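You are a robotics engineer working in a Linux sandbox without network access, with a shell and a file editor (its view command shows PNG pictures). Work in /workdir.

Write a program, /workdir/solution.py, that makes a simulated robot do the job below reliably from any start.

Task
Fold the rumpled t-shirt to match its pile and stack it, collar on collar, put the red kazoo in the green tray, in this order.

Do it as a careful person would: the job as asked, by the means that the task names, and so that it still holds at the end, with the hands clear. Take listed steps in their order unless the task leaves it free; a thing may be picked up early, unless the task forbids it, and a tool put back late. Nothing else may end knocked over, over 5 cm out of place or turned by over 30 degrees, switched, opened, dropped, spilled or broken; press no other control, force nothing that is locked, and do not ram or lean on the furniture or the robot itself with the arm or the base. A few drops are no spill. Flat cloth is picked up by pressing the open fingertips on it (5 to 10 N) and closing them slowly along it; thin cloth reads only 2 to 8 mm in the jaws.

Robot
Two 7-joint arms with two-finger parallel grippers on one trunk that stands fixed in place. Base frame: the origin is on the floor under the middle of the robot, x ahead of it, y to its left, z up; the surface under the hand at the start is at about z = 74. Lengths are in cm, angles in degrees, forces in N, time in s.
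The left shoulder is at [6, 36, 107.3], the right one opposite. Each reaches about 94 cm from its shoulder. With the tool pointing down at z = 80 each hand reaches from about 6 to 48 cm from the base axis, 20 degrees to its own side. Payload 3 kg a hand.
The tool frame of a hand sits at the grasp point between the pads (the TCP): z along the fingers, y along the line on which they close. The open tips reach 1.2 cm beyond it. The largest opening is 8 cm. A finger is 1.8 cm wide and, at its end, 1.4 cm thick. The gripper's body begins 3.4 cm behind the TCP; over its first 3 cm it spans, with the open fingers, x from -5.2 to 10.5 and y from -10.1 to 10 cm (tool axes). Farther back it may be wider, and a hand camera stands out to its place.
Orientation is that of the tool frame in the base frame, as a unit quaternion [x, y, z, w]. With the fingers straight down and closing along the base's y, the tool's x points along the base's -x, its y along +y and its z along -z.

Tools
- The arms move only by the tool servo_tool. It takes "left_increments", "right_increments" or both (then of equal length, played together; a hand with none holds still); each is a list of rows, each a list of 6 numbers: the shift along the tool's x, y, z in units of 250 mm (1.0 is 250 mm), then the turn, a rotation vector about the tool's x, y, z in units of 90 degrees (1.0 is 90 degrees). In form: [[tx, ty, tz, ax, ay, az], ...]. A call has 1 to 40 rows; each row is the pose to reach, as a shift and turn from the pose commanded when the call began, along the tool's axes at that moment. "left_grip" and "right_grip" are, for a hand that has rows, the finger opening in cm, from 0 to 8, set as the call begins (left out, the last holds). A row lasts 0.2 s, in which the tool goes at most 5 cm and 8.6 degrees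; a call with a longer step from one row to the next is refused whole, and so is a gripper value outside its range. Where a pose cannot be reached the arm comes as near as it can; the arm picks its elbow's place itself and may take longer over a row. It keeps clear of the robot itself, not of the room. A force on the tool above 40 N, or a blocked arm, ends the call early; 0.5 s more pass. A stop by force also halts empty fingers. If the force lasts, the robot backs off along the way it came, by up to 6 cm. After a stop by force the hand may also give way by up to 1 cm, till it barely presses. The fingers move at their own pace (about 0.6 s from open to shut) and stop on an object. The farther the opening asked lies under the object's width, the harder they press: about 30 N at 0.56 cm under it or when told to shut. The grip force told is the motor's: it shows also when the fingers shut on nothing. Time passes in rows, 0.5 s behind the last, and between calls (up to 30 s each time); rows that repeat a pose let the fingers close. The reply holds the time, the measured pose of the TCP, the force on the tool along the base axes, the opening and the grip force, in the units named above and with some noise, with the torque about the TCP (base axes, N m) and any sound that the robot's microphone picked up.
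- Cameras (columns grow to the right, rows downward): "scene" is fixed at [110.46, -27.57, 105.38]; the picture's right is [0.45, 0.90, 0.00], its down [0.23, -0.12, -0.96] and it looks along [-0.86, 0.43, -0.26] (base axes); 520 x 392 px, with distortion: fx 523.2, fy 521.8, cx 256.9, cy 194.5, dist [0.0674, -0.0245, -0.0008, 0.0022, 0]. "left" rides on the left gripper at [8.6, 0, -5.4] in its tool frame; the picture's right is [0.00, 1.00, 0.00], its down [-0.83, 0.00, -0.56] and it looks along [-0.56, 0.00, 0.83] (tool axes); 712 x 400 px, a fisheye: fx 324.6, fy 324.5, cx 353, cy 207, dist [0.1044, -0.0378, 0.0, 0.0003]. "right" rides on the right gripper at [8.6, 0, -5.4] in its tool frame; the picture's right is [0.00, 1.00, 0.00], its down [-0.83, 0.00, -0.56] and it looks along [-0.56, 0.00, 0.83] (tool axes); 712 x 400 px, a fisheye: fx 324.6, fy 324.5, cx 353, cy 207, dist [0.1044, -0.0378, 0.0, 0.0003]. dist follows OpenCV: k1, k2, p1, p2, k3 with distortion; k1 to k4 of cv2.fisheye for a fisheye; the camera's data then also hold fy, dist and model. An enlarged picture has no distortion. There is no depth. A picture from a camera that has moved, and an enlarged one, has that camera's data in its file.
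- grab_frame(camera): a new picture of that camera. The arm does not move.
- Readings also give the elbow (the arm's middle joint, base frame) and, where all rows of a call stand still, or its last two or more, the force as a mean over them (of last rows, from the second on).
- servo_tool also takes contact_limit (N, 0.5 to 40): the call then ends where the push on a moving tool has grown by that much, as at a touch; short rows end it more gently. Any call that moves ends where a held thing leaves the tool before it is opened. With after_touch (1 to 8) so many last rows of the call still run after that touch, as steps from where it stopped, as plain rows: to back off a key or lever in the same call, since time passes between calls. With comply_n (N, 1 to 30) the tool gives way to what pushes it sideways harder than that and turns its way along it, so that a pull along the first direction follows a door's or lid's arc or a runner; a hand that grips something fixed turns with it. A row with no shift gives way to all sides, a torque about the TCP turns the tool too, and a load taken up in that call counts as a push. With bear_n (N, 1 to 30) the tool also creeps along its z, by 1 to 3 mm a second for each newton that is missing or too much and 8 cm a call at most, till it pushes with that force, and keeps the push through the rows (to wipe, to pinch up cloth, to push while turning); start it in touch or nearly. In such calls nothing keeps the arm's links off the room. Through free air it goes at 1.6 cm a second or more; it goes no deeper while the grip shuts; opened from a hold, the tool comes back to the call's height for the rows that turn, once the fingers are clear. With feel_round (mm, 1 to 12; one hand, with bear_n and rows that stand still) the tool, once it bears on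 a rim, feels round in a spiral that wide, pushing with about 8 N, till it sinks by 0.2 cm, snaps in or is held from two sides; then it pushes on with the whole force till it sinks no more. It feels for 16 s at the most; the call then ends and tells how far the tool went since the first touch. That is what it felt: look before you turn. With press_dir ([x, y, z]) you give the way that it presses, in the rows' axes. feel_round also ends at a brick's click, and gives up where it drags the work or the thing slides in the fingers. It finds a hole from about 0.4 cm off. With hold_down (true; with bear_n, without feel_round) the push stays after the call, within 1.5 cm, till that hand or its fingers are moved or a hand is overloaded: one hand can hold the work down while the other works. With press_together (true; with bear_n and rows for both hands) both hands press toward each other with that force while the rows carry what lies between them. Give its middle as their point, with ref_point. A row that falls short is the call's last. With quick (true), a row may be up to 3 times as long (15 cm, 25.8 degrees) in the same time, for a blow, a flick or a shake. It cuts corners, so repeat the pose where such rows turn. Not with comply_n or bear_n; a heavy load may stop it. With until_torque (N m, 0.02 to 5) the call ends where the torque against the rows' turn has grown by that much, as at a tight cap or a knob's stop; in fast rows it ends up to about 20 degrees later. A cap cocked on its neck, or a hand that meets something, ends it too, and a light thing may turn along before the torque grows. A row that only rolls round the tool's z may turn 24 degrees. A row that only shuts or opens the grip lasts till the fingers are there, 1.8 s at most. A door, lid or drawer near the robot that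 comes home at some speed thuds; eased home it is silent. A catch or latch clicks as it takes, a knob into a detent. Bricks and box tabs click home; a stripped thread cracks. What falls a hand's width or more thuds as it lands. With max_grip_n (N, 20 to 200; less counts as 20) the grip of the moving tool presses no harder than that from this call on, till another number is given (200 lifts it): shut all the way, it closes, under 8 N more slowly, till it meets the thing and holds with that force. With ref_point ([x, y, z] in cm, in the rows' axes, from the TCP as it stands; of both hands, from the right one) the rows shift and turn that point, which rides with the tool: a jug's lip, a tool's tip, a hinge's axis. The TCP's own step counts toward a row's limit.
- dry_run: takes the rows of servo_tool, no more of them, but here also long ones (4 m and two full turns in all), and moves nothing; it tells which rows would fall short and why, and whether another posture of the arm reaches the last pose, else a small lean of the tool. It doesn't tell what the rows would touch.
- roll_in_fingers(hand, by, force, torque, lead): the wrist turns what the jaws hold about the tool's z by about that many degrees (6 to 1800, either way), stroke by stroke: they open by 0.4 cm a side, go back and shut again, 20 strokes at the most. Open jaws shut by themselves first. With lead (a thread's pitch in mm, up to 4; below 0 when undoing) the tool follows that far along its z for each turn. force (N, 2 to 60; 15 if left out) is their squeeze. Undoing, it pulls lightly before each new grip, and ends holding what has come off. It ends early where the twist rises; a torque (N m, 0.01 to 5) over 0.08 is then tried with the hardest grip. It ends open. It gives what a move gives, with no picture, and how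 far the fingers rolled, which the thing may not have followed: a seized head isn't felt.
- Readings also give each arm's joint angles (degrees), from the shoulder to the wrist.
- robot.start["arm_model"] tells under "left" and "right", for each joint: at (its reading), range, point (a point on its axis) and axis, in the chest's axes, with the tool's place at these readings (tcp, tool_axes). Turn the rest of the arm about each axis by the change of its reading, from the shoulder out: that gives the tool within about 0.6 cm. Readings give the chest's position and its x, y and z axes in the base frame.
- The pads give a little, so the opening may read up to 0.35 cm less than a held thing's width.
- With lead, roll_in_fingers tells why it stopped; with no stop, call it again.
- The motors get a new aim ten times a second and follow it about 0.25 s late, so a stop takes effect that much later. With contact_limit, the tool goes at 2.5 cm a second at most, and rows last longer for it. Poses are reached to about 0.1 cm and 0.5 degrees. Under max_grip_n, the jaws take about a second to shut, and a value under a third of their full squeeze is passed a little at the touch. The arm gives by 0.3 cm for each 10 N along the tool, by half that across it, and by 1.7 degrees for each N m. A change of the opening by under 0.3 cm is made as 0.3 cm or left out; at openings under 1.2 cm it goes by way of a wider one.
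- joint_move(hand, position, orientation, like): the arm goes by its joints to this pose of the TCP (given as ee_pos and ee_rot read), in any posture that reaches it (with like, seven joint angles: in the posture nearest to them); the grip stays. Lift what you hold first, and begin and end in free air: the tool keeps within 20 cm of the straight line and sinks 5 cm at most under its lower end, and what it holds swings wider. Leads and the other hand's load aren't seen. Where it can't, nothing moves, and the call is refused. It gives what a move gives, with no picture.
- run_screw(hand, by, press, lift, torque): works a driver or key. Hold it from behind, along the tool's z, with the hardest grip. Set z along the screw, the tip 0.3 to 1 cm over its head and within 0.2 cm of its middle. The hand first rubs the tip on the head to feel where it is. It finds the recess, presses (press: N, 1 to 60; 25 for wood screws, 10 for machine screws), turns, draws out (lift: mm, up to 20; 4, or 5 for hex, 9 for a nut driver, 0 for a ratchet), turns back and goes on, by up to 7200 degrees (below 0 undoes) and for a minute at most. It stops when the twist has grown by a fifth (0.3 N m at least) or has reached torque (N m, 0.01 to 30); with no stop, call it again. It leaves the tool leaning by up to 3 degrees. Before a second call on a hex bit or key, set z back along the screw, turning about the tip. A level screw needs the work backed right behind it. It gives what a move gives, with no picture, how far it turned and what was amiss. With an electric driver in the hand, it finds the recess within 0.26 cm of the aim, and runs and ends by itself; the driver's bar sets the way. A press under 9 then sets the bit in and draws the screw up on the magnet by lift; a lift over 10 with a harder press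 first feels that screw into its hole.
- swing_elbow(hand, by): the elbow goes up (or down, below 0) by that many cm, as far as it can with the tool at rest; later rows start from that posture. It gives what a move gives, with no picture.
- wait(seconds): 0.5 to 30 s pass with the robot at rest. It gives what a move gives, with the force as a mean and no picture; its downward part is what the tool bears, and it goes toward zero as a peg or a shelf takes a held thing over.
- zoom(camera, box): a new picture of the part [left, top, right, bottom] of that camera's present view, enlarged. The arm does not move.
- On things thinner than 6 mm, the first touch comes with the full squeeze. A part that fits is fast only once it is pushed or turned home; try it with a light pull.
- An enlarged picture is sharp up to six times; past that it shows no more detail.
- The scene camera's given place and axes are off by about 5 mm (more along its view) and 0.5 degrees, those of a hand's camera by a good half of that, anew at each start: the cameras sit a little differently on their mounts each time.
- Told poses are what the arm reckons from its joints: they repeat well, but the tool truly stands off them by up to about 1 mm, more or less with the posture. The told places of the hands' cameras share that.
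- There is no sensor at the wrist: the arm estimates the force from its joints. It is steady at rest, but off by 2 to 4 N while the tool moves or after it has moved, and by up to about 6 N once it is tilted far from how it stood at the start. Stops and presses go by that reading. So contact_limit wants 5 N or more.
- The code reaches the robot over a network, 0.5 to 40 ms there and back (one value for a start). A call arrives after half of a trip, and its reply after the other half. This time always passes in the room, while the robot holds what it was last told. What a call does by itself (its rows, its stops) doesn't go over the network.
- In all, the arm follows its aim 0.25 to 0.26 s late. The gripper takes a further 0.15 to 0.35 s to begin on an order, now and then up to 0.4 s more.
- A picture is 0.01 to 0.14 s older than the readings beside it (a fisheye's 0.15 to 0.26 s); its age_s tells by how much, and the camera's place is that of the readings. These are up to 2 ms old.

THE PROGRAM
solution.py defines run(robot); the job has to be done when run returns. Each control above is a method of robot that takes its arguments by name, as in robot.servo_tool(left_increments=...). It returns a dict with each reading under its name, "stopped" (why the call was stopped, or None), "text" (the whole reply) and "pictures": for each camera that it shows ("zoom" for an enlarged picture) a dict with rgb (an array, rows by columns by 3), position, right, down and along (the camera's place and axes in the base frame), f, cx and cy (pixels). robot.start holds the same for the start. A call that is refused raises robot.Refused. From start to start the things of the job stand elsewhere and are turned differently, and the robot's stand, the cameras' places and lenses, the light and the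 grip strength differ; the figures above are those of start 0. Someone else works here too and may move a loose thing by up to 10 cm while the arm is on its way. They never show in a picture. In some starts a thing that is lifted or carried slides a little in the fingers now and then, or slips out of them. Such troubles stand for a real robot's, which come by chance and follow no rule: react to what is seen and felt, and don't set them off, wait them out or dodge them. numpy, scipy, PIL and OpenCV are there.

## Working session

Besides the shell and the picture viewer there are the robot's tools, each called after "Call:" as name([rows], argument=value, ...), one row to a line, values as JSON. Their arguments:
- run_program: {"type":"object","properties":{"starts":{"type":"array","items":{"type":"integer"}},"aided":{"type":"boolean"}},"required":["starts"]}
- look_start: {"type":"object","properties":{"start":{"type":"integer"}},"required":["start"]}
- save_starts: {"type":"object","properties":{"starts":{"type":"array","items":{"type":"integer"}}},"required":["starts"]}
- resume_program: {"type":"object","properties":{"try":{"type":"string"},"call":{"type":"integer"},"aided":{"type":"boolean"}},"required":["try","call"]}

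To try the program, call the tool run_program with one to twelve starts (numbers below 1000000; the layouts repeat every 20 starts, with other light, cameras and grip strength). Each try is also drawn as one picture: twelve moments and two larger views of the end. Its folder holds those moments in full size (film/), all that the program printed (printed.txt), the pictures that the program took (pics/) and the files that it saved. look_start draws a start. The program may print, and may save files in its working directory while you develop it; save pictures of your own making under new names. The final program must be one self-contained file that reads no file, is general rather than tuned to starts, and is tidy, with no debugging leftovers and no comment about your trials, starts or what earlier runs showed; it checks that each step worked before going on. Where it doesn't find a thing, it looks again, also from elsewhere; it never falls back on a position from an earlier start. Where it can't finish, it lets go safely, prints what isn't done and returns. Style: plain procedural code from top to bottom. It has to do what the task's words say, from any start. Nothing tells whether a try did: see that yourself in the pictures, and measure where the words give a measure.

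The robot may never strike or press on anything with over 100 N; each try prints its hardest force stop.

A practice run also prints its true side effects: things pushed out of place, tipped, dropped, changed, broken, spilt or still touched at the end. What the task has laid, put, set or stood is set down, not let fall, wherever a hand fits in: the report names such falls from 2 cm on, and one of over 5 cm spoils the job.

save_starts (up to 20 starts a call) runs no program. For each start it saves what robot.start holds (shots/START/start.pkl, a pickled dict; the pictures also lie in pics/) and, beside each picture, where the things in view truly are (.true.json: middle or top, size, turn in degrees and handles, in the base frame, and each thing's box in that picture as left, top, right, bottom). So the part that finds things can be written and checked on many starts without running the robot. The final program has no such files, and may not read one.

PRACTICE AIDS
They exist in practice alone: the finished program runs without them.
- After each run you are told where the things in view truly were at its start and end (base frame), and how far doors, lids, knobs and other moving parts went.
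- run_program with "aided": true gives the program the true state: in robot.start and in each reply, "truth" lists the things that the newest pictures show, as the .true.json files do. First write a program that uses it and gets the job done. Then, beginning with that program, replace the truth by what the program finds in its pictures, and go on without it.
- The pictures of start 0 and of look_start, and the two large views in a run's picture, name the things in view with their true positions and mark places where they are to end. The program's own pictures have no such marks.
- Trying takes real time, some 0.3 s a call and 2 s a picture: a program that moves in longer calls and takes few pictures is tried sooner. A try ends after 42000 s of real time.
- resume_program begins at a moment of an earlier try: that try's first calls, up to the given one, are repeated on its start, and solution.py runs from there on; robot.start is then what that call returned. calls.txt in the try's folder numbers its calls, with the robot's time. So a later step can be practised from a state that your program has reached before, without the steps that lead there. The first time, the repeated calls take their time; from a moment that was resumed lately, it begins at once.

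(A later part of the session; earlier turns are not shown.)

```bash
cd /workdir; python3 dev/passes.py 021; for s in 42 43 44 46 47 49 50 52 53 54 55 59; do echo "== $s"; grep -E "first crease|  strip|packet|stacked|AGAIN|pair|shift to|Stopped|Traceback|MOVED" runs/021_start$s/log.txt | grep -v '^\[' | cut -c1-230; done
```

```text
021 42 ^S3(.49) ^H2(.61) >.53 | ^s2(.34) ^h3(.27) >.67F | =h2(.27)S2(.38) >.93 | FOLD AGAIN ^S2(.42) ^s2(.34) >.71F | =s2(.27)H2(.3) >.93 | FOLD
021 43 ^N1(.0) >.21 | ^s2(.22) ^S1(.37) >.73F | =h3(.31)S1(.4) >.92 | =h1(.44)S3(.42) >.94 | FOLD AGAIN ^h7(.51) ^s2(.44) >.72 | =S2(.42)h5(.53) >.89 | =s2(.37)H4(.42) >.91 | ^S1(.33) ^s2(.46) >.63 | =h2(.31)S1(.29) >.94F | =H3(.37)s3(.35) >.94 | FOLD AGAIN
021 44 ^S3(.48) ^H2(.4) >.61 | =h1(.46)S2(.43) >.93F | =h1(.53)S3(.4) >.91 | =H2(.35)s3(.42) >.92 | FOLD
021 46 ^N2(.0) >.23 | ^s3(.23) ^S2(.46) >.67 | =S2(.39)h3(.37) >.91 | =S3(.46)h1(.39) >.93 | =S3(.39)h1(.39) >.92 | =s2(.35)H5(.3) >.91 | ^S2(.41) ^s2(.39) >.70 | =h2(.37)S1(.37) >.94F | =H3(.32)s2(.35) >.94 | FOLD
021 47 ^N1(.65) ^H2(.67) >.52 | =h2(.32)S1(.25) >.95F | =h2(.34)S1(.25) >.95 | FOLD
021 49 ^N4(.28) ^H1(.31) >.55 | =h2(.37)S2(.4) >.96F | =H2(.31)s2(.31) >.94 | FOLD AGAIN ^h4(.37) ^H2(.4) >.52 | ^S2(.19) ^H2(.4) >.61 | =H2(.37)s2(.37) >.94 | FOLD AGAIN
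021 50 ^S3(.46) ^H3(.25) >.59 | =h2(.39)S3(.25) >.95F | =H1(.25)s2(.3) >.94 | FOLD
021 52 ^N1(.42) ^H1(.42) >.59 | =h2(.37)S2(.39) >.95F | =H3(.34)s2(.42) >.95 | FOLD
021 53 ^N4(.46) ^H2(.24) >.48 | ^S2(.26) ^H4(.19) >.70 | =H2(.41)s2(.36) >.92 | =h1(.41)S2(.41) >.92 | =h1(.46)S2(.46) >.92 | =h2(.43)S2(.38) >.92 | FOLD
021 54 ^N2(.0) >.23 | ^s3(.24) ^S1(.44) >.34 | ^s1(.34) ^h4(.31) >.79F | =h1(.37)S1(.31) >.92 | =H2(.37)s2(.41) >.95 | FOLD
021 55 ^N1(.64) ^H2(.4) >.57 | =h2(.32)S1(.35) >.95F | =h2(.33)S1(.34) >.89 | ^s1(.33) ^h3(.27) >.64F | =h3(.36)S2(.4) >.80 | =h2(.43)S1(.36) >.87 | ^S1(.31) ^H6(.42) >.75 | =H3(.34)s1(.32) >.93 | =H2(.32)s0(.35) >.94 | FOLD
021 59 ^s3(.37) ^S0(.3) >.71F | =h2(.41)S2(.37) >.95 | FOLD
== 42
  first crease excess [ 2.7 -0.8] moved [-0.3  0.5]
  strip [54.8 -8.9] -73.0 42.2 [[-9.0, -8.9, -8.8, -8.7, -8.6, -8.5, -8.6, -8.6, -8.9, -9.7, -9.9, -9.9], [8.0, 8.5, 8.8, 8.9, 9.1, 9.2, 9.3, 9.3, 9.3, 9.3, 9.3, 9.1]]
  shift to [68.2 -8. ] -122.0 {'left': array([2.        , 6.26640626]), 'right': array([37.66470197, -7.45058592])}
  strip [68.1 -7.7] -120.4 41.9 [[-9.3, -9.1, -8.9, -8.8, -8.7, -8.5, -8.6, -8.7, -9.0, -9.5, -9.8, -10.0], [8.6, 8.7, 8.8, 8.9, 8.9, 9.1, 9.2, 9.3, 9.3, 9.4, 9.4, 9.2]]
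   pair [ 41. -38.  75. -45.  13. -13.] [ 54. -45.  75. 135. -13.  13.] 4.1 gathered [3.  0.6]
  packet {'angle': 64.2, 'long': 23.4, 'wide': 22.4, 'label': [-0.1, 1.8], 'middle': [66.1, -13.9]} print 59 end 11.8 fill 0.78
  AGAIN
  first crease excess [ 0.7 -0.3] moved [ 0.2 -0.9]
  strip [ 79.4 -42.1] 133.3 42.5 [[-8.4, -8.4, -8.4, -8.4, -8.3, -8.4, -8.4, -8.6, -8.6, -9.0, -9.1, -9.2], [8.2, 8.3, 8.4, 8.5, 8.4, 8.5, 8.6, 8.7, 8.8, 8.9, 9.0, 9.0]]
  shift to [ 47.2 -41.6] 58.0 {'left': array([38.01851793, -7.45182927]), 'right': array([2.        , 6.26585366])}
  strip [ 48.  -41.8] 57.0 42.2 [[-8.3, -8.4, -8.5, -8.6, -8.7, -8.8, -8.9, -8.9, -8.9, -8.9, -9.0, -8.9], [8.4, 8.5, 8.6, 8.6, 8.5, 8.6, 8.7, 8.8, 8.8, 9.0, 9.1, 9.1]]
   pair [ 64.  -5.  75. -58.   4.  -7.] [ 76. -11.  75. 122. -12.  19.] 3.4 gathered [3. 1.]
  packet {'angle': -123.4, 'long': 22.5, 'wide': 17.6, 'label': [-0.5, 0.5], 'middle': [52.2, -36.0]} print -120 end 11.6 fill 0.92
  packet {'angle': 125.0, 'long': 22.4, 'wide': 17.3, 'label': [-0.6, 0.2], 'middle': [71.5, -32.0]} print 127 end 11.6 fill 0.89
  stacked [ 1.9 -0.4] -1 misses [[1.3, 0.7], [0.9, 0.7], [1.5, 0.2], [2.0, 0.2]] out 0.0 disc [[0.27 0.3  0.3 ]] pile {'middle': array([ 56.56917191, -72.69715881]), 'angle': np.float64(-14.743568420410156), 'long': 22.42595100402
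== 43
  first crease excess [ 1.3 -0.7] moved [-0.5  0.7]
  strip [53.8 18.6] -81.2 42.6 [[-7.8, -7.9, -8.3, -8.5, -8.4, -8.2, -8.2, -8.4, -8.7, -9.0, -9.0, -8.9], [7.7, 7.9, 8.3, 8.4, 8.4, 8.3, 8.3, 8.6, 8.7, 8.8, 9.0, 8.9]]
  shift to [72.4  7.4] -154.0 {'left': array([2.        , 6.26577723]), 'right': array([38.0679228 , -7.45200124])}
  strip [71.2  7.3] -151.4 42.1 [[-8.0, -8.3, -8.5, -8.6, -8.6, -8.4, -8.4, -8.6, -8.8, -8.9, -8.9, -8.9], [8.0, 8.2, 8.5, 8.5, 8.5, 8.5, 8.6, 8.7, 8.7, 8.8, 8.9, 8.8]]
   pair [ 33.  -5.  75. -90.   0. -18.] [ 39. -18.  75.  90.  -0.  18.] 3.4 gathered [3.  1.1]
  strip [55.7 -8. ] -130.8 35.0 [[-7.9, -8.8, -8.5, -8.6, -8.5, -8.4, -8.1, -7.9, -7.5, -7.3, -6.5, -5.8], [7.4, 8.1, 8.7, 9.2, 9.5, 9.7, 9.2, 6.8, 4.4, 6.3, 7.1, 7.3]]
  AGAIN
  first crease excess [2.8 0.9] moved [-1.   0.1]
  strip [40.1 18. ] -70.8 42.6 [[-8.6, -9.2, -9.4, -9.4, -9.3, -9.1, -9.1, -9.2, -9.3, -9.7, -9.9, -9.9], [9.0, 9.0, 9.2, 9.2, 9.2, 9.1, 9.3, 9.3, 9.5, 9.8, 9.8, 9.7]]
  shift to [72.4  7.4] -154.0 {'left': array([2.        , 6.26578997]), 'right': array([38.05967603, -7.45197256])}
  strip [70.9  7.2] -150.0 42.9 [[-9.8, -10.2, -10.2, -10.0, -9.9, -9.7, -9.4, -9.3, -9.5, -9.8, -9.9, -10.5], [9.7, 9.8, 10.0, 10.0, 9.9, 9.8, 9.9, 9.9, 9.9, 9.8, 9.8, 9.6]]
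   pair [ 33.  -5.  75. -90.  -0. -18.] [ 39. -20.  75.  90.   0.  18.] 3.4 gathered [3.  1.2]
  strip [70.   6.9] -151.0 22.7 [[-9.9, -10.2, -10.2, -10.3, -10.3, -10.3, -10.3, -10.3, -10.3, -10.3, -10.2, -10.1], [9.6, 9.8, 10.0, 10.1, 10.9, 11.1, 10.8, 10.3, 10.3, 10.1, 9.9, 9.8]]
  AGAIN
Stopped: dev time limit. Not done: fold the t-shirt and stack it on its pile; put the red kazoo in the green tray.
== 44
  first crease excess [-2.5 -1.9] moved [-1.2 -0.5]
  strip [44.2 12.1] -69.4 41.5 [[-7.9, -8.0, -8.6, -9.0, -9.1, -9.1, -9.0, -9.0, -9.2, -9.3, -9.4, -9.3], [7.9, 8.4, 8.6, 8.8, 9.0, 8.9, 9.0, 9.0, 9.1, 9.2, 9.5, 9.6]]
  shift to [71.   3.2] -146.0 {'left': array([2.        , 6.26741913]), 'right': array([37.03123645, -7.44830695])}
  strip [71.   3.7] -146.0 42.2 [[-7.9, -8.0, -8.5, -8.8, -9.1, -9.1, -9.2, -9.2, -9.2, -9.4, -9.4, -9.2], [7.9, 8.4, 8.6, 8.8, 8.9, 9.0, 9.0, 9.1, 9.2, 9.3, 9.4, 9.4]]
   pair [ 33. -13.  75. -79.   3. -18.] [ 43. -24.  75. 101.  -3.  18.] 3.4 gathered [3. 1.]
  packet {'angle': 34.4, 'long': 23.2, 'wide': 18.4, 'label': [-0.2, 1.5], 'middle': [66.0, -0.0]} print 34 end 10.9 fill 0.87
  stacked [ 1.7 -0.4] 0 misses [[1.5, 0.4], [1.4, 0.4], [0.9, 0.4], [1.0, 0.4]] out 0.0 disc [[0.34 0.37 0.36]] pile {'middle': array([ 49.45787811, -48.80864334]), 'angle': np.float64(34.2156982421875), 'long': 22.168243408203125
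== 46
  first crease excess [ 1.2 -1. ] moved [-0.5  0.1]
  strip [47.5 14.7] -79.2 42.1 [[-8.0, -8.3, -8.5, -8.7, -8.9, -8.9, -9.0, -9.0, -9.0, -9.2, -9.3, -9.4], [8.4, 8.5, 8.6, 8.6, 8.5, 8.6, 8.6, 8.7, 9.1, 9.4, 9.6, 9.6]]
  shift to [73.8  6. ] -154.0 {'left': array([2.        , 6.26642953]), 'right': array([37.6499299 , -7.45053356])}
  strip [73.9  5.3] -153.2 42.0 [[-8.2, -8.4, -8.6, -8.9, -9.0, -9.0, -9.0, -8.9, -9.1, -9.5, -9.6, -9.5], [8.4, 8.5, 8.5, 8.7, 8.9, 8.8, 9.0, 9.1, 9.2, 9.4, 9.6, 9.6]]
   pair [ 36.  -5.  75. -90.   0. -18.] [ 42. -19.  75.  90.  -0.  18.] 3.4 gathered [3.  1.1]
  packet {'angle': 27.8, 'long': 21.9, 'wide': 18.4, 'label': [-0.8, 0.2], 'middle': [66.9, 2.5]} print 29 end 12.1 fill 0.88
  stacked [ 1.2 -0.2] 1 misses [[0.3, 0.0], [0.5, 0.0], [1.1, 0.3], [0.8, 0.3]] out 0.0 disc [[0.38 0.38 0.36]] pile {'middle': array([ 56.39638519, -38.43763733]), 'angle': np.float64(16.31381607055664), 'long': 21.89137840270996
== 47
  first crease excess [ 1.4 -0.8] moved [-0.1  0.4]
  strip [67.1 10.9] -96.2 42.8 [[-7.4, -7.7, -8.0, -8.1, -8.1, -8.1, -8.2, -8.4, -8.7, -9.1, -9.4, -9.7], [7.1, 7.4, 7.8, 8.1, 8.4, 8.6, 8.7, 8.7, 8.8, 8.9, 9.1, 9.3]]
   pair [ 55. -27.  75. -40.  14. -12.] [ 70. -30.  75. 140. -14.  12.] 3.4 gathered [3.  1.3]
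   pair [ 55. -27.  75. -25.  16.  -8.] [ 70. -30.  75. 155. -16.   8.] 3.4 gathered [3.  0.8]
  packet {'angle': 91.9, 'long': 22.7, 'wide': 17.9, 'label': [-0.5, -0.7], 'middle': [66.3, 4.2]} print 90 end 11.5 fill 0.89
  stacked [ 0.7 -0.6] 1 misses [[0.1, 0.5], [0.1, 0.5], [0.5, 0.8], [0.2, 0.8]] out 0.0 disc [[0.36 0.36 0.37]] pile {'middle': array([ 46.09087753, -49.83709717]), 'angle': np.float64(31.184980392456055), 'long': 22.4141063690185
== 49
  first crease excess [ 1.2 -0.8] moved [-0.6  0.1]
  strip [46.2 18.7] -72.8 42.3 [[-8.6, -8.8, -8.9, -9.0, -9.1, -9.0, -9.1, -9.2, -9.1, -9.1, -9.3, -9.0], [7.8, 9.1, 9.8, 9.2, 8.9, 9.0, 8.9, 9.0, 9.1, 9.2, 9.1, 9.1]]
  shift to [66.8 10.2] -154.0 {'left': array([2.        , 6.26619047]), 'right': array([35.80216077, -7.45107144])}
  strip [62.1 13.2] -143.3 40.7 [[-10.8, -10.3, -10.2, -9.9, -9.7, -9.3, -8.8, -8.1, -9.0, -9.7, -10.2, -9.6], [10.0, 10.3, 10.1, 9.3, 9.4, 9.8, 9.8, 9.8, 9.7, 9.5, 9.1, 8.7]]
  shift to [65.4 10.2] -154.0 {'left': array([2.        , 6.26887583]), 'right': array([36.15286677, -7.44502938])}
  strip [64.  11.8] -151.2 40.8 [[-10.7, -10.4, -10.2, -10.0, -9.9, -9.5, -9.1, -8.2, -8.8, -9.6, -9.8, -9.8], [10.6, 10.3, 10.1, 9.4, 9.2, 9.5, 9.7, 9.7, 9.6, 9.5, 9.3, 8.9]]
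   pair [ 29.   1.  75. -90.   0. -18.] [ 33. -13.  75.  90.  -0.  18.] 3.4 gathered [3.  1.2]
  packet {'angle': 36.0, 'long': 21.6, 'wide': 21.4, 'label': [-1.0, 0.8], 'middle': [59.8, 9.0]} print 30 end 10.6 fill 0.86
  AGAIN
  first crease excess [ 1.1 -0.9] moved [-0.9  0.3]
  strip [44.  18.8] -71.2 43.2 [[-9.1, -8.8, -8.7, -8.9, -8.9, -8.9, -8.9, -8.7, -9.2, -9.5, -9.9, -9.8], [9.0, 8.7, 8.5, 8.9, 9.0, 9.0, 9.1, 9.2, 9.3, 9.5, 9.5, 9.6]]
  shift to [66.8 10.2] -154.0 {'left': array([2.        , 6.26484335]), 'right': array([35.68098736, -7.45410246])}
  strip [65.8  9.9] -151.7 42.5 [[-9.1, -9.3, -9.3, -9.2, -9.2, -9.0, -9.0, -9.1, -9.3, -9.7, -10.2, -10.6], [8.7, 9.0, 9.1, 9.1, 9.3, 9.4, 9.6, 9.7, 9.7, 9.8, 9.8, 9.7]]
  shift to [66.8 10.2] -154.0 {'left': array([2.        , 6.26588118]), 'right': array([38.00075591, -7.45176734])}
  strip [66.9 10.4] -154.0 42.6 [[-9.2, -9.5, -9.4, -9.4, -9.4, -9.3, -9.2, -9.3, -9.5, -9.9, -10.3, -10.4], [8.9, 9.1, 9.3, 9.4, 9.5, 9.6, 9.8, 9.9, 9.8, 9.8, 9.9, 9.8]]
   pair [ 29.   1.  75. -90.   0. -18.] [ 34. -14.  75.  90.  -0.  18.] 3.4 gathered [3.  1.1]
  strip [65.4 10.5] -154.1 39.5 [[-8.9, -9.3, -9.2, -9.4, -9.6, -9.7, -9.6, -9.7, -9.7, -9.9, -10.1, -10.0], [9.1, 9.3, 9.3, 9.3, 9.4, 9.6, 9.7, 9.7, 9.8, 9.9, 9.8, 10.3]]
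   pair [ 30.   2.  75. -90.   0. -18.] [ 35. -13.  75.  90.  -0.  18.] 3.4 gathered [3. 1.]
  packet {'angle': 24.6, 'long': 25.4, 'wide': 19.6, 'label': [0.9, 0.1], 'middle': [62.2, 9.3]} print 28 end 11.5 fill 0.87
  AGAIN
Stopped: dev time limit. Not done: fold the t-shirt and stack it on its pile; put the red kazoo in the green tray.
== 50
  first crease excess [-0.9 -1.4] moved [-0.7 -0.5]
  strip [47.2  9.8] -74.0 41.9 [[-8.2, -8.4, -8.6, -8.9, -9.0, -9.2, -9.3, -9.2, -9.1, -9.1, -9.2, -8.9], [8.5, 8.7, 8.9, 8.9, 8.9, 8.6, 8.7, 8.8, 9.0, 9.3, 9.5, 9.4]]
  shift to [75.2 -1. ] -154.0 {'left': array([2.        , 6.26686869]), 'right': array([37.37311169, -7.44954545])}
  strip [76.3 -0.8] -154.3 42.6 [[-8.5, -8.8, -9.0, -9.0, -9.1, -9.1, -9.2, -9.2, -9.1, -9.0, -9.0, -9.1], [8.8, 8.9, 8.9, 8.9, 8.9, 8.9, 8.9, 9.1, 9.1, 9.3, 9.3, 9.1]]
   pair [ 36. -12.  75. -90.   0. -18.] [ 44. -24.  75.  90.  -0.  18.] 3.4 gathered [3. 1.]
  packet {'angle': 26.6, 'long': 21.9, 'wide': 19.1, 'label': [-0.8, 1.6], 'middle': [70.1, -3.9]} print 26 end 12.5 fill 0.88
  stacked [0.2 0.3] 4 misses [[1.5, 1.0], [0.1, 1.1], [0.9, 0.5], [0.5, 0.6]] out 0.0 disc [[0.42 0.37 0.35]] pile {'middle': array([ 52.22758102, -49.66896439]), 'angle': np.float64(21.80129623413086), 'long': 22.283432006835938,
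== 52
  first crease excess [-0.  -1.5] moved [-1.1 -0.2]
  strip [41.5  7. ] -66.9 42.5 [[-7.9, -8.3, -8.6, -8.7, -8.8, -8.8, -8.7, -8.7, -8.8, -9.0, -9.2, -9.3], [8.9, 8.9, 8.5, 8.0, 8.1, 8.1, 8.3, 8.7, 9.0, 9.3, 9.5, 9.6]]
  shift to [71.   3.2] -146.0 {'left': array([2.        , 6.26588788]), 'right': array([37.99643456, -7.45175227])}
  strip [70.8  2.6] -144.3 42.4 [[-8.1, -8.5, -8.8, -8.8, -8.9, -8.9, -9.0, -9.0, -9.1, -9.5, -9.6, -9.8], [8.5, 8.6, 8.5, 8.6, 8.7, 8.7, 8.9, 9.2, 9.4, 9.6, 9.6, 9.6]]
   pair [ 34. -14.  75. -71.   6. -17.] [ 43. -27.  75. 109.  -6.  17.] 3.4 gathered [3.  0.7]
  packet {'angle': 39.0, 'long': 22.1, 'wide': 18.2, 'label': [-0.8, 0.6], 'middle': [64.8, -1.6]} print 35 end 11.5 fill 0.92
  stacked [ 0.9 -0.1] -3 misses [[0.5, 0.7], [0.5, 0.7], [0.3, 0.5], [1.3, 0.5]] out 0.0 disc [[0.38 0.36 0.34]] pile {'middle': array([ 46.42030334, -53.26452637]), 'angle': np.float64(-32.96939468383789), 'long': 22.307306289672
== 53
  first crease excess [-0.6 -0.8] moved [-0.6 -0. ]
  strip [51.9 10.9] -77.1 42.1 [[-8.9, -8.8, -8.7, -8.8, -9.3, -9.4, -9.2, -9.1, -9.3, -9.6, -9.7, -9.7], [8.5, 8.7, 8.9, 9.1, 9.2, 9.3, 9.2, 9.3, 9.4, 9.5, 9.6, 9.6]]
  shift to [72.4 -1. ] -146.0 {'left': array([2.        , 6.26651209]), 'right': array([37.59760699, -7.45034779])}
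  strip [71.  -0.2] -143.4 42.2 [[-9.4, -9.1, -8.9, -9.1, -9.6, -9.8, -9.4, -9.4, -9.4, -9.6, -9.5, -9.7], [9.2, 9.2, 9.2, 9.3, 9.4, 9.5, 9.5, 9.5, 9.5, 9.6, 9.7, 9.5]]
   pair [ 35. -17.  75. -86.   1. -18.] [ 44. -30.  75.  94.  -1.  18.] 3.4 gathered [3.  1.3]
  packet {'angle': 26.6, 'long': 22.6, 'wide': 19.6, 'label': [-0.5, 0.4], 'middle': [64.4, -2.9]} print 28 end 10.4 fill 0.90
  stacked [0.3 0.4] 8 misses [[1.9, 1.9], [0.8, 2.1], [1.5, 1.2], [1.3, 1.4]] out 1.8 disc [[0.43 0.43 0.4 ]] pile {'middle': array([ 51.89479446, -52.27323532]), 'angle': np.float64(37.56861114501953), 'long': 22.42516326904297, 
== 54
  first crease excess [ 0.1 -1. ] moved [-0.9  0. ]
  strip [41.5 18.7] -74.4 43.0 [[-8.1, -8.4, -8.6, -8.7, -8.8, -8.8, -8.8, -8.8, -9.0, -9.2, -9.2, -9.2], [7.9, 8.3, 8.5, 8.7, 9.0, 9.1, 9.0, 9.0, 8.9, 9.0, 9.2, 9.1]]
  shift to [71.   8.8] -154.0 {'left': array([2.       , 6.2651187]), 'right': array([38.49840427, -7.45348293])}
  strip [70.6  8.3] -153.2 42.7 [[-8.1, -8.4, -8.6, -8.6, -8.6, -8.8, -8.8, -8.8, -8.9, -8.9, -8.9, -9.4], [8.0, 8.2, 8.4, 8.6, 8.8, 9.0, 9.0, 9.1, 9.0, 9.0, 8.9, 8.8]]
   pair [ 32.  -3.  75. -90.  -0. -18.] [ 38. -16.  75.  90.   0.  18.] 3.4 gathered [3.  1.1]
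  packet {'angle': 30.7, 'long': 22.2, 'wide': 18.3, 'label': [-0.7, 0.4], 'middle': [63.3, 4.9]} print 31 end 11.4 fill 0.91
  stacked [0.7 0.2] 3 misses [[0.5, 0.8], [0.5, 0.8], [0.8, 0.4], [0.2, 0.5]] out 0.0 disc [[0.36 0.35 0.35]] pile {'middle': array([ 46.61660385, -37.81945038]), 'angle': np.float64(6.788976669311523), 'long': 21.949769973754883,
== 55
  first crease excess [-0.1 -0.8] moved [-1.2 -0.3]
  strip [34.9  5.2] -54.4 42.9 [[-7.4, -7.7, -8.0, -8.3, -8.4, -8.5, -8.7, -8.7, -8.9, -9.2, -9.5, -9.6], [6.6, 7.3, 8.1, 8.8, 9.1, 9.1, 8.7, 8.9, 8.9, 9.2, 9.2, 9.1]]
  shift to [64.   4.6] -138.0 {'left': array([2.        , 6.26521371]), 'right': array([38.43575749, -7.45326915])}
  strip [34.9  4.4] -53.8 43.3 [[-8.4, -8.4, -8.6, -8.6, -8.7, -8.6, -8.7, -8.7, -8.8, -9.2, -9.4, -9.8], [7.9, 8.2, 8.6, 8.8, 8.9, 8.9, 9.0, 9.1, 9.2, 9.3, 9.2, 9.0]]
  shift to [64.   4.6] -138.0 {'left': array([2.        , 6.26472592]), 'right': array([38.759334  , -7.45436669])}
  strip [63.5  3.7] -137.8 42.9 [[-8.3, -8.6, -8.7, -8.9, -9.0, -9.0, -8.9, -8.9, -8.9, -9.0, -9.2, -9.3], [8.3, 8.4, 8.7, 8.9, 9.0, 9.0, 9.0, 9.1, 9.1, 9.2, 9.1, 8.9]]
   pair [ 29. -18.  75. -80.   3. -18.] [ 38. -29.  75. 100.  -3.  18.] 3.4 gathered [3.  1.3]
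  packet {'angle': 41.8, 'long': 22.3, 'wide': 18.1, 'label': [-0.7, -0.0], 'middle': [56.8, -2.0]} print 43 end 11.8 fill 0.90
  stacked [-0.2  0.1] 9 misses [[2.4, 1.6], [0.4, 1.8], [1.0, 1.5], [1.8, 1.7]] out 0.0 disc [[0.41 0.36 0.34]] pile {'middle': array([ 43.70355606, -51.46418381]), 'angle': np.float64(8.365886688232422), 'long': 22.02196884155273
== 59
  first crease excess [ 1.8 -1.5] moved [-0.2  0.9]
  strip [51.5 10. ] -75.2 42.5 [[-8.5, -8.8, -8.8, -8.8, -8.7, -8.6, -8.4, -8.6, -9.0, -9.5, -9.8, -9.8], [8.2, 8.6, 8.7, 8.7, 8.8, 8.9, 9.2, 9.2, 9.2, 9.4, 9.4, 9.3]]
  shift to [75.2 -1. ] -154.0 {'left': array([2.        , 6.26591056]), 'right': array([37.98181157, -7.45170124])}
  strip [76.2 -0.9] -153.0 42.5 [[-8.6, -8.9, -8.9, -8.8, -8.7, -8.6, -8.5, -8.7, -9.0, -9.3, -9.7, -9.8], [8.3, 8.5, 8.7, 8.7, 8.8, 9.1, 9.1, 9.2, 9.2, 9.3, 9.3, 9.2]]
   pair [ 37. -12.  75. -90.   0. -18.] [ 44. -25.  75.  90.  -0.  18.] 3.4 gathered [3.  1.1]
  packet {'angle': 27.6, 'long': 22.6, 'wide': 18.5, 'label': [-0.5, -0.1], 'middle': [69.4, -4.2]} print 29 end 12.2 fill 0.84
  stacked [-0. -0.] 5 misses [[1.5, 1.0], [0.3, 1.1], [0.5, 1.1], [1.3, 1.1]] out 0.0 disc [[0.35 0.32 0.32]] pile {'middle': array([ 52.5, -49. ]), 'angle': np.float64(20.556047439575195), 'long': 22.144184112548828, 'wide': 18.6
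```

```bash
cd /workdir; for s in 42 43 44 46 47 49 50 52 53 54 55 59; do echo -n "$s real: "; grep -oE "real[0-9]+" runs/021_start$s/log.txt | sed 's/real//' | awk '{s+=$1} END {print s}'; done; ls -la --time-style=full-iso runs/021_start43/log.txt runs/021_start59/log.txt; cat dev/fin.py
```

```text
42 real: 9821
43 real: 10413
44 real: 6525
46 real: 8580
47 real: 5775
49 real: 9989
50 real: 5907
52 real: 6440
53 real: 7426
54 real: 7541
55 real: 9629
59 real: 5746
-rw-r--r-- 1 agent agent 54974 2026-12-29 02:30:14.018575024 +0000 runs/021_start43/log.txt
-rw-r--r-- 1 agent agent 23030 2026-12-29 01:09:10.314407399 +0000 runs/021_start59/log.txt
"""fin.py run starts: last on-pile picture with the true pile outline (cyan) and the true shirt corners (white)"""
import sys; sys.argv=[sys.argv[0]]+sys.argv[1:]
src=open('/workdir/dev/sheet2.py').read().split("if __name__")[0]; exec(src)
run=sys.argv[1]; ims=[]; size=400; half=20; k=size/2/half
for s in sys.argv[2].split(','):
    fs=sorted(glob.glob(f'/workdir/runs/{run}_start{s}/p*lies_true*.pkl'))
    for f in (fs if len(sys.argv)>3 else fs[-1:]):
        pic,T,H=pickle.load(open(f,'rb'))
        P=max([t for t in T if t['name'].startswith('folded')],key=lambda t:t['centre'][2]); S=[t for t in T if t['name']=='orange t-shirt'][0]
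        c=np.array(P['centre'][:2]); a=P['yaw']+90
        loc=half-np.stack(np.meshgrid(*[np.arange(size)/k]*2,indexing='ij'),-1)
        im=np.clip(from_above(pic,80.0,c+turned(loc,a))[...,::-1]*150,0,255).astype(np.uint8).copy()
        px=lambda p:np.round((half-np.array(p))[...,::-1]*k).astype(np.int32)
        cv2.polylines(im,[px(rectangle(0,0,22.9,18.9))],True,(255,255,0),1)
        C=turned(np.array(S['own_corners'])[:,:2]-c,-a); cv2.polylines(im,[px(C)],True,(255,255,255),1)
        N=turned(np.array(S['neck'][:2])-c,-a); cv2.circle(im,tuple(px(N).tolist()),4,(0,255,0),-1)
        d=turned(np.array(S['centre'][:2])-c,-a)
        cv2.putText(im,f"{s} d{d.round(1)}",(3,14),0,0.5,(255,255,0),1); ims.append(im)
        print(s,'centre',d.round(1),'neck',N.round(1),'corners',C.round(1).tolist(),'open',S['lies_open'])
grid(ims,4)
```

```bash
cd /workdir; python3 dev/fin.py 021 42,44,46,47,50,52,53,54,55,59
```

```text
42 centre [ 1.3 -0.2] neck [11.8 -0.7] corners [[10.2, 0.7], [10.2, -3.3], [6.0, 2.8], [2.0, 0.9]] open 0.26
44 centre [0.4 0.1] neck [11.5  0.1] corners [[6.9, 8.0], [7.7, -0.5], [6.6, 0.6], [3.1, -4.3]] open 0.29
46 centre [-0.4  0.1] neck [10.7 -0.6] corners [[7.3, 1.2], [6.6, -1.3], [2.5, -4.7], [2.4, 2.0]] open 0.27
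47 centre [-0.7 -0. ] neck [ 9.6 -1.9] corners [[8.3, 2.1], [6.1, -3.5], [3.4, 3.4], [2.3, -2.2]] open 0.27
50 centre [-0.8  0.3] neck [10.7  1.6] corners [[7.8, 4.5], [7.4, -1.8], [2.0, -2.5], [-0.4, 1.2]] open 0.27
52 centre [0.1 0.3] neck [10.9 -0.4] corners [[8.5, 2.4], [7.4, -3.3], [4.5, 2.9], [4.4, -3.7]] open 0.27
53 centre [-0.9  0.6] neck [8.6 0.6] corners [[6.3, 5.1], [8.2, -2.3], [2.0, -7.9], [-1.2, -0.4]] open 0.28
54 centre [-0.5  0.3] neck [10. -0.] corners [[8.2, 2.2], [7.1, 0.3], [2.6, 2.2], [2.2, -3.9]] open 0.26
55 centre [-1.2 -0.4] neck [ 9.  -0.3] corners [[7.5, 3.8], [8.4, 1.0], [-1.3, -8.1], [1.5, -2.8]] open 0.26
59 centre [-0.8  0.5] neck [ 9.9 -0.2] corners [[6.6, 5.2], [8.1, 0.3], [4.5, 4.3], [0.0, -0.9]] open 0.28
```

View /workdir/dev/t.png

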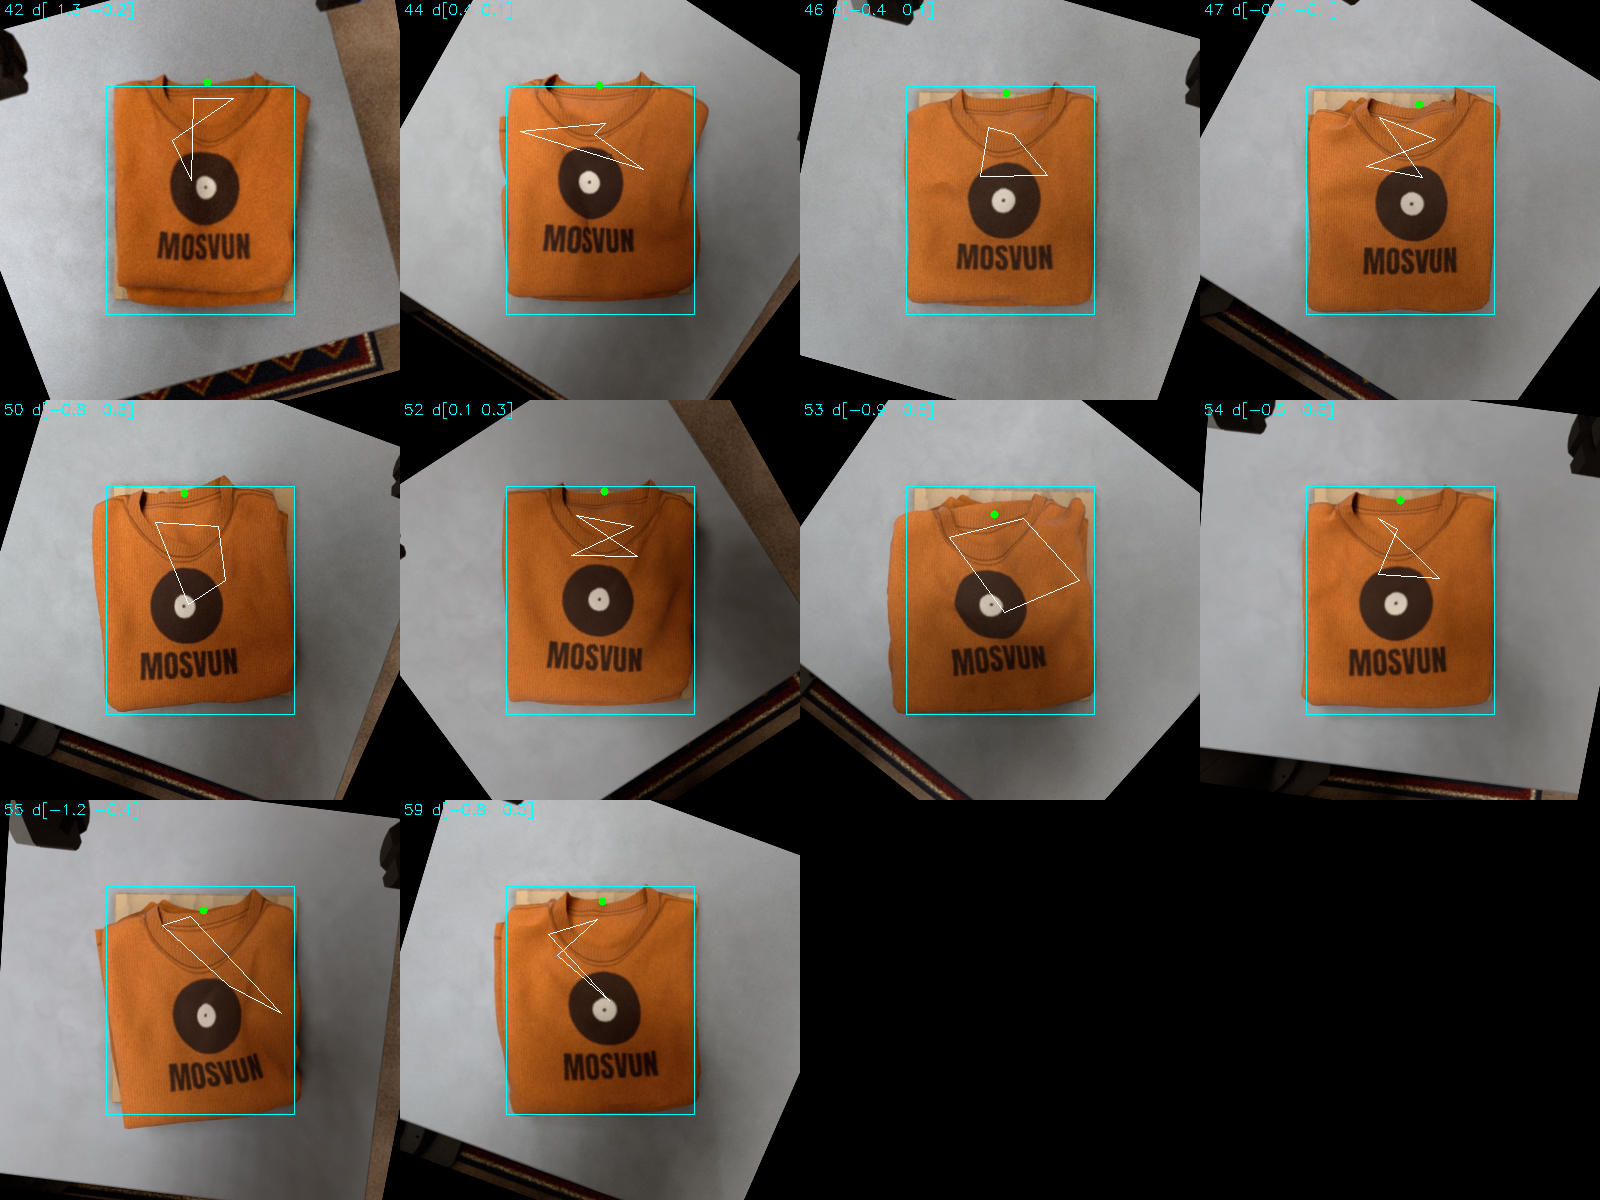

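```bash
cd /workdir; grep -nE "fold_in_half|half_fold" runs/021_start43/log.txt | grep -v PIC | cut -c1-520
```

```text
71:[65] t155.7 n12 real51 cpu0.0 pinch<shift_strip<fold_in_half l[60.3,17.8,75.6] e[-0.0,0.2,0.3] F[1.1,1.0,5.8] g2.97/0.1 J[-10,41,27,118,-37,30,52] E[32,37,126] r[52.4,-20.4,75.6] e[0.2,-0.2,0.2] F[-1.9,0.1,6.9] g2.97/0.0 J[52,34,-28,131,21,29,-51] E[24,-20,130]  
73:[67] t165.0 n13 real133 cpu0.0 shift_strip<fold_in_half<fold_and_stack l[73.2,1.1,76.5] e[-0.1,0.2,-0.1] F[0.9,0.7,0.0] g0.26/4.3 J[4,70,38,64,-42,59,-19] E[37,28,112] r[35.0,-2.8,76.4] e[0.1,-0.3,-0.2] F[-0.7,-2.3,-0.8] g0.31/6.8 J[79,27,-26,140,48,28,24] E[14,-16,132]  
74:[68] t166.9 n4 real58 cpu0.0 let_go<shift_strip<fold_in_half l[75.1,2.0,81.5] e[-0.1,0.2,-0.1] F[1.0,-0.4,-1.0] g2.97/0.0 J[3,68,40,61,-42,64,-22] E[37,29,113] r[33.2,-3.7,81.4] e[0.0,-0.2,-0.2] F[-0.6,-0.7,-1.2] g3.01/0.0 J[84,16,-33,146,36,30,33] E[12,-21,136]  
79:[72] t172.4 n5 real6 cpu0.0 fold_in_half<fold_and_stack l[33.4,7.8,96.1] e[-0.0,0.1,0.1] F[0.2,1.1,-0.8] g4.97/0.1 J[-5,-30,51,159,58,44,-90] E[-5,29,137] r[39.5,-30.9,96.0] e[0.1,-0.1,-0.0] F[0.0,0.1,0.0] g4.97/0.0 J[57,-50,-64,164,-36,48,-62] E[0,-58,130]  
80:[73] t175.4 n9 real33 cpu0.0 pinch<fold_in_half<fold_and_stack l[33.5,-5.1,75.8] e[-0.0,0.2,0.4] F[-0.7,1.5,8.6] g4.95/0.0 J[30,32,20,143,-11,-7,-33] E[25,22,130] r[39.6,-18.0,75.5] e[0.2,-0.3,0.1] F[-0.6,-0.7,2.7] g4.97/0.1 J[161,-29,-148,159,-17,-8,-64] E[28,-39,132]  
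81:[74] t176.1 n1 real21 cpu0.0 pinch<fold_in_half<fold_and_stack l[33.5,-5.1,75.8] e[-0.0,0.2,0.4] F[-0.8,1.8,9.2] g4.95/0.0 J[30,32,20,143,-11,-7,-33] E[25,22,130] r[39.6,-18.0,75.5] e[0.2,-0.3,0.3] F[-0.6,-1.4,6.9] g4.97/0.1 J[161,-29,-148,159,-17,-8,-64] E[28,-39,132]  
82:[75] t177.1 n3 real28 cpu0.0 nip<pinch<fold_in_half l[33.6,-5.2,75.8] e[0.1,0.2,-1.0] F[2.8,-0.7,2.8] g1.47/0.0 J[30,32,20,143,-11,-8,-33] E[25,22,130] r[39.6,-18.1,75.5] e[0.2,-0.3,-1.2] F[-1.2,-0.1,2.4] g2.97/0.1 J[161,-29,-148,159,-17,-8,-64] E[28,-39,132] ['stops so far: 1, the hardest at 40 N', 'stopped in row 1 (right hand): the force on the tool passed its limit at 40 N (the readings are from after the stop); the commanded pose is now the measured one'] STOP
83:[76] t179.1 n4 real58 cpu0.0 let_go<put_down<fold_in_half l[33.5,-5.1,80.7] e[-0.1,0.1,-0.1] F[-0.2,0.2,-0.8] g4.95/0.1 J[22,24,28,146,-11,-2,-32] E[23,25,133] ['stops so far: 1, the hardest at 40 N'] 
84:[77] t181.1 n3 real53 cpu0.0 fold_in_half<fold_and_stack l[33.6,7.8,95.9] e[-0.0,-0.1,-0.1] F[0.4,1.6,-1.1] g4.95/0.1 J[0,-28,47,159,55,40,-88] E[-4,30,138] r[39.6,-31.1,95.9] e[0.0,-0.0,-0.1] F[-1.3,0.6,-1.3] g0.4/23.8 J[57,-50,-65,163,-37,49,-61] E[0,-59,130] ['stops so far: 1, the hardest at 40 N'] 
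87:[79] t186.2 n0 real7 cpu0.0 see_shirt<see_strip<fold_in_half  ['stops so far: 1, the hardest at 40 N'] 
196:[175] t428.1 n12 real23 cpu0.0 pinch<shift_strip<fold_in_half l[46.8,18.0,75.6] e[0.1,-0.1,0.3] F[-1.1,0.9,10.3] g2.97/0.1 J[-102,-37,136,139,67,27,-5] E[17,14,129] r[45.5,-20.6,75.8] e[-0.1,-0.2,0.4] F[-0.2,-2.5,7.8] g3.01/0.2 J[-7,30,28,135,-35,42,1] E[28,-35,131] ['stops so far: 1, the hardest at 40 N'] 
198:[177] t437.8 n16 real85 cpu0.0 shift_strip<fold_in_half<fold_and_stack l[73.4,0.7,76.6] e[0.0,-0.2,-0.0] F[-0.9,1.4,-0.9] g0.4/5.7 J[-129,-71,142,63,43,59,-53] E[30,14,112] r[34.7,-2.8,76.8] e[-0.2,-0.2,0.2] F[-0.8,-2.0,-1.1] g0.24/5.0 J[5,29,36,143,8,20,65] E[27,-29,132] ['stops so far: 1, the hardest at 40 N'] 
199:[178] t439.6 n4 real41 cpu0.0 let_go<shift_strip<fold_in_half l[75.2,1.6,81.6] e[0.1,-0.1,0.0] F[0.5,0.0,-0.6] g2.99/0.1 J[-131,-68,139,60,42,64,-54] E[31,16,113] r[33.0,-3.7,81.7] e[-0.1,-0.2,0.1] F[0.6,-1.4,-2.1] g3.04/0.2 J[-4,18,47,149,15,24,62] E[22,-31,136] ['stops so far: 1, the hardest at 40 N'] 
204:[182] t446.8 n0 real5 cpu0.0 see_shirt<see_strip<fold_in_half  ['stops so far: 1, the hardest at 40 N'] 
208:[185] t449.9 n5 real9 cpu0.0 fold_in_half<fold_and_stack l[33.6,8.4,96.0] e[0.2,0.1,-0.0] F[0.5,0.8,-1.1] g4.99/0.1 J[-17,-41,62,158,67,54,-96] E[-9,24,134] r[39.3,-32.9,95.9] e[0.1,0.1,-0.1] F[1.1,0.3,-0.1] g4.95/0.1 J[19,-29,-22,165,11,43,-99] E[-1,-42,139] ['stops so far: 1, the hardest at 40 N'] 
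209:[186] t452.4 n9 real24 cpu0.0 pinch<fold_in_half<fold_and_stack l[33.6,-4.4,75.8] e[0.2,0.3,0.4] F[-2.5,1.2,16.3] g4.95/0.2 J[-62,-50,125,135,103,42,-107] E[-1,9,124] r[39.3,-19.8,75.6] e[0.1,0.2,0.2] F[-0.8,-0.2,7.9] g4.93/0.0 J[46,21,-14,150,93,20,-149] E[21,-24,134] ['stops so far: 1, the hardest at 40 N'] 
210:[187] t453.1 n1 real16 cpu0.0 pinch<fold_in_half<fold_and_stack l[33.6,-4.4,75.8] e[0.2,0.3,0.2] F[-2.2,1.3,9.6] g4.95/0.1 J[-62,-50,125,135,103,42,-107] E[-1,9,124] r[39.3,-19.8,75.6] e[0.1,0.2,0.2] F[-0.9,-0.3,7.8] g4.95/0.0 J[46,21,-14,150,93,20,-149] E[21,-24,134] ['stops so far: 1, the hardest at 40 N'] 
211:[188] t455.9 n3 real59 cpu0.0 nip<pinch<fold_in_half l[33.6,-4.4,76.9] e[0.1,0.2,-0.2] F[0.7,1.2,-0.5] g0.37/23.8 J[-61,-48,123,135,100,42,-105] E[-1,9,125] r[39.3,-19.9,76.8] e[0.1,0.0,-0.1] F[-0.7,-0.4,-0.3] g0.42/23.8 J[46,18,-15,152,89,20,-145] E[20,-25,135] ['stops so far: 1, the hardest at 40 N'] 
212:[189] t460.7 n18 real98 cpu0.1 fold_in_half<fold_and_stack l[53.8,6.3,84.9] e[-9.2,-4.7,7.5] F[0.8,0.8,-0.3] g0.37/23.6 J[-105,-30,135,125,63,40,-107] E[17,17,132] r[64.5,-6.4,85.2] e[-8.8,-4.8,7.8] F[-0.4,-1.7,-0.4] g0.42/23.9 J[42,35,-19,106,44,40,-97] E[26,-22,129] ['left hand out of reach, approached as far as the arm can: row 13 (row 13: the arm would meet the other arm; short by 2.1 cm and 0.0 degrees)', 'stops so far: 1, the hardest at 40 N'] 
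213:[190] t464.7 n3 real101 cpu0.1 put_down<fold_in_half<fold_and_stack l[53.8,6.4,81.7] e[-0.0,0.1,3.7] F[0.9,0.6,-1.1] g0.37/24.6 J[-124,-29,156,125,41,29,-90] E[21,20,131] r[64.5,-6.3,80.4] e[0.0,0.1,2.3] F[0.1,-0.1,-0.2] g0.42/24.3 J[-3,45,31,103,-26,37,-49] E[33,-33,125] ['left hand out of reach, approached as far as the arm can: row 2 (row 2: the arm would meet the other arm; short by 1.3 cm and 3.0 degrees)', 'stops so far: 1, the hardest at 40 N'] 
214:[191] t465.6 n2 real26 cpu0.0 put_down<fold_in_half<fold_and_stack l[53.8,6.3,78.0] e[0.0,0.0,0.0] F[0.0,-0.9,0.8] g0.37/23.8 J[-117,-37,151,121,35,31,-82] E[21,16,128] r[64.5,-6.5,78.1] e[-0.0,-0.1,0.1] F[0.2,-0.2,0.0] g0.42/24.0 J[3,47,26,100,-30,40,-45] E[34,-31,123] ['stops so far: 1, the hardest at 40 N'] 
215:[192] t468.5 n4 real80 cpu0.0 let_go<put_down<fold_in_half l[53.8,6.3,83.0] e[0.0,0.0,-0.0] F[0.7,0.4,-0.9] g4.95/0.1 J[-110,-32,142,123,33,36,-81] E[18,17,131] r[64.5,-6.4,83.1] e[-0.0,-0.1,0.1] F[0.2,0.4,-1.1] g5.04/0.1 J[0,41,29,102,-27,44,-47] E[32,-32,126] ['stops so far: 1, the hardest at 40 N'] 
216:[193] t469.8 n3 real4 cpu0.0 fold_in_half<fold_and_stack l[53.8,19.3,96.0] e[0.0,-0.0,-0.0] F[-0.5,0.4,-0.6] g4.95/0.0 J[-101,-4,120,134,5,44,-74] E[14,31,139] r[64.5,-19.4,96.1] e[-0.0,0.0,0.1] F[0.1,0.6,2.1] g5.04/0.0 J[-17,21,35,112,-15,51,-64] E[24,-37,134] ['stops so far: 1, the hardest at 40 N'] 
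219:[195] t478.1 n0 real13 cpu0.0 see_shirt<see_strip<fold_in_half  ['stops so far: 1, the hardest at 40 N'] 
```

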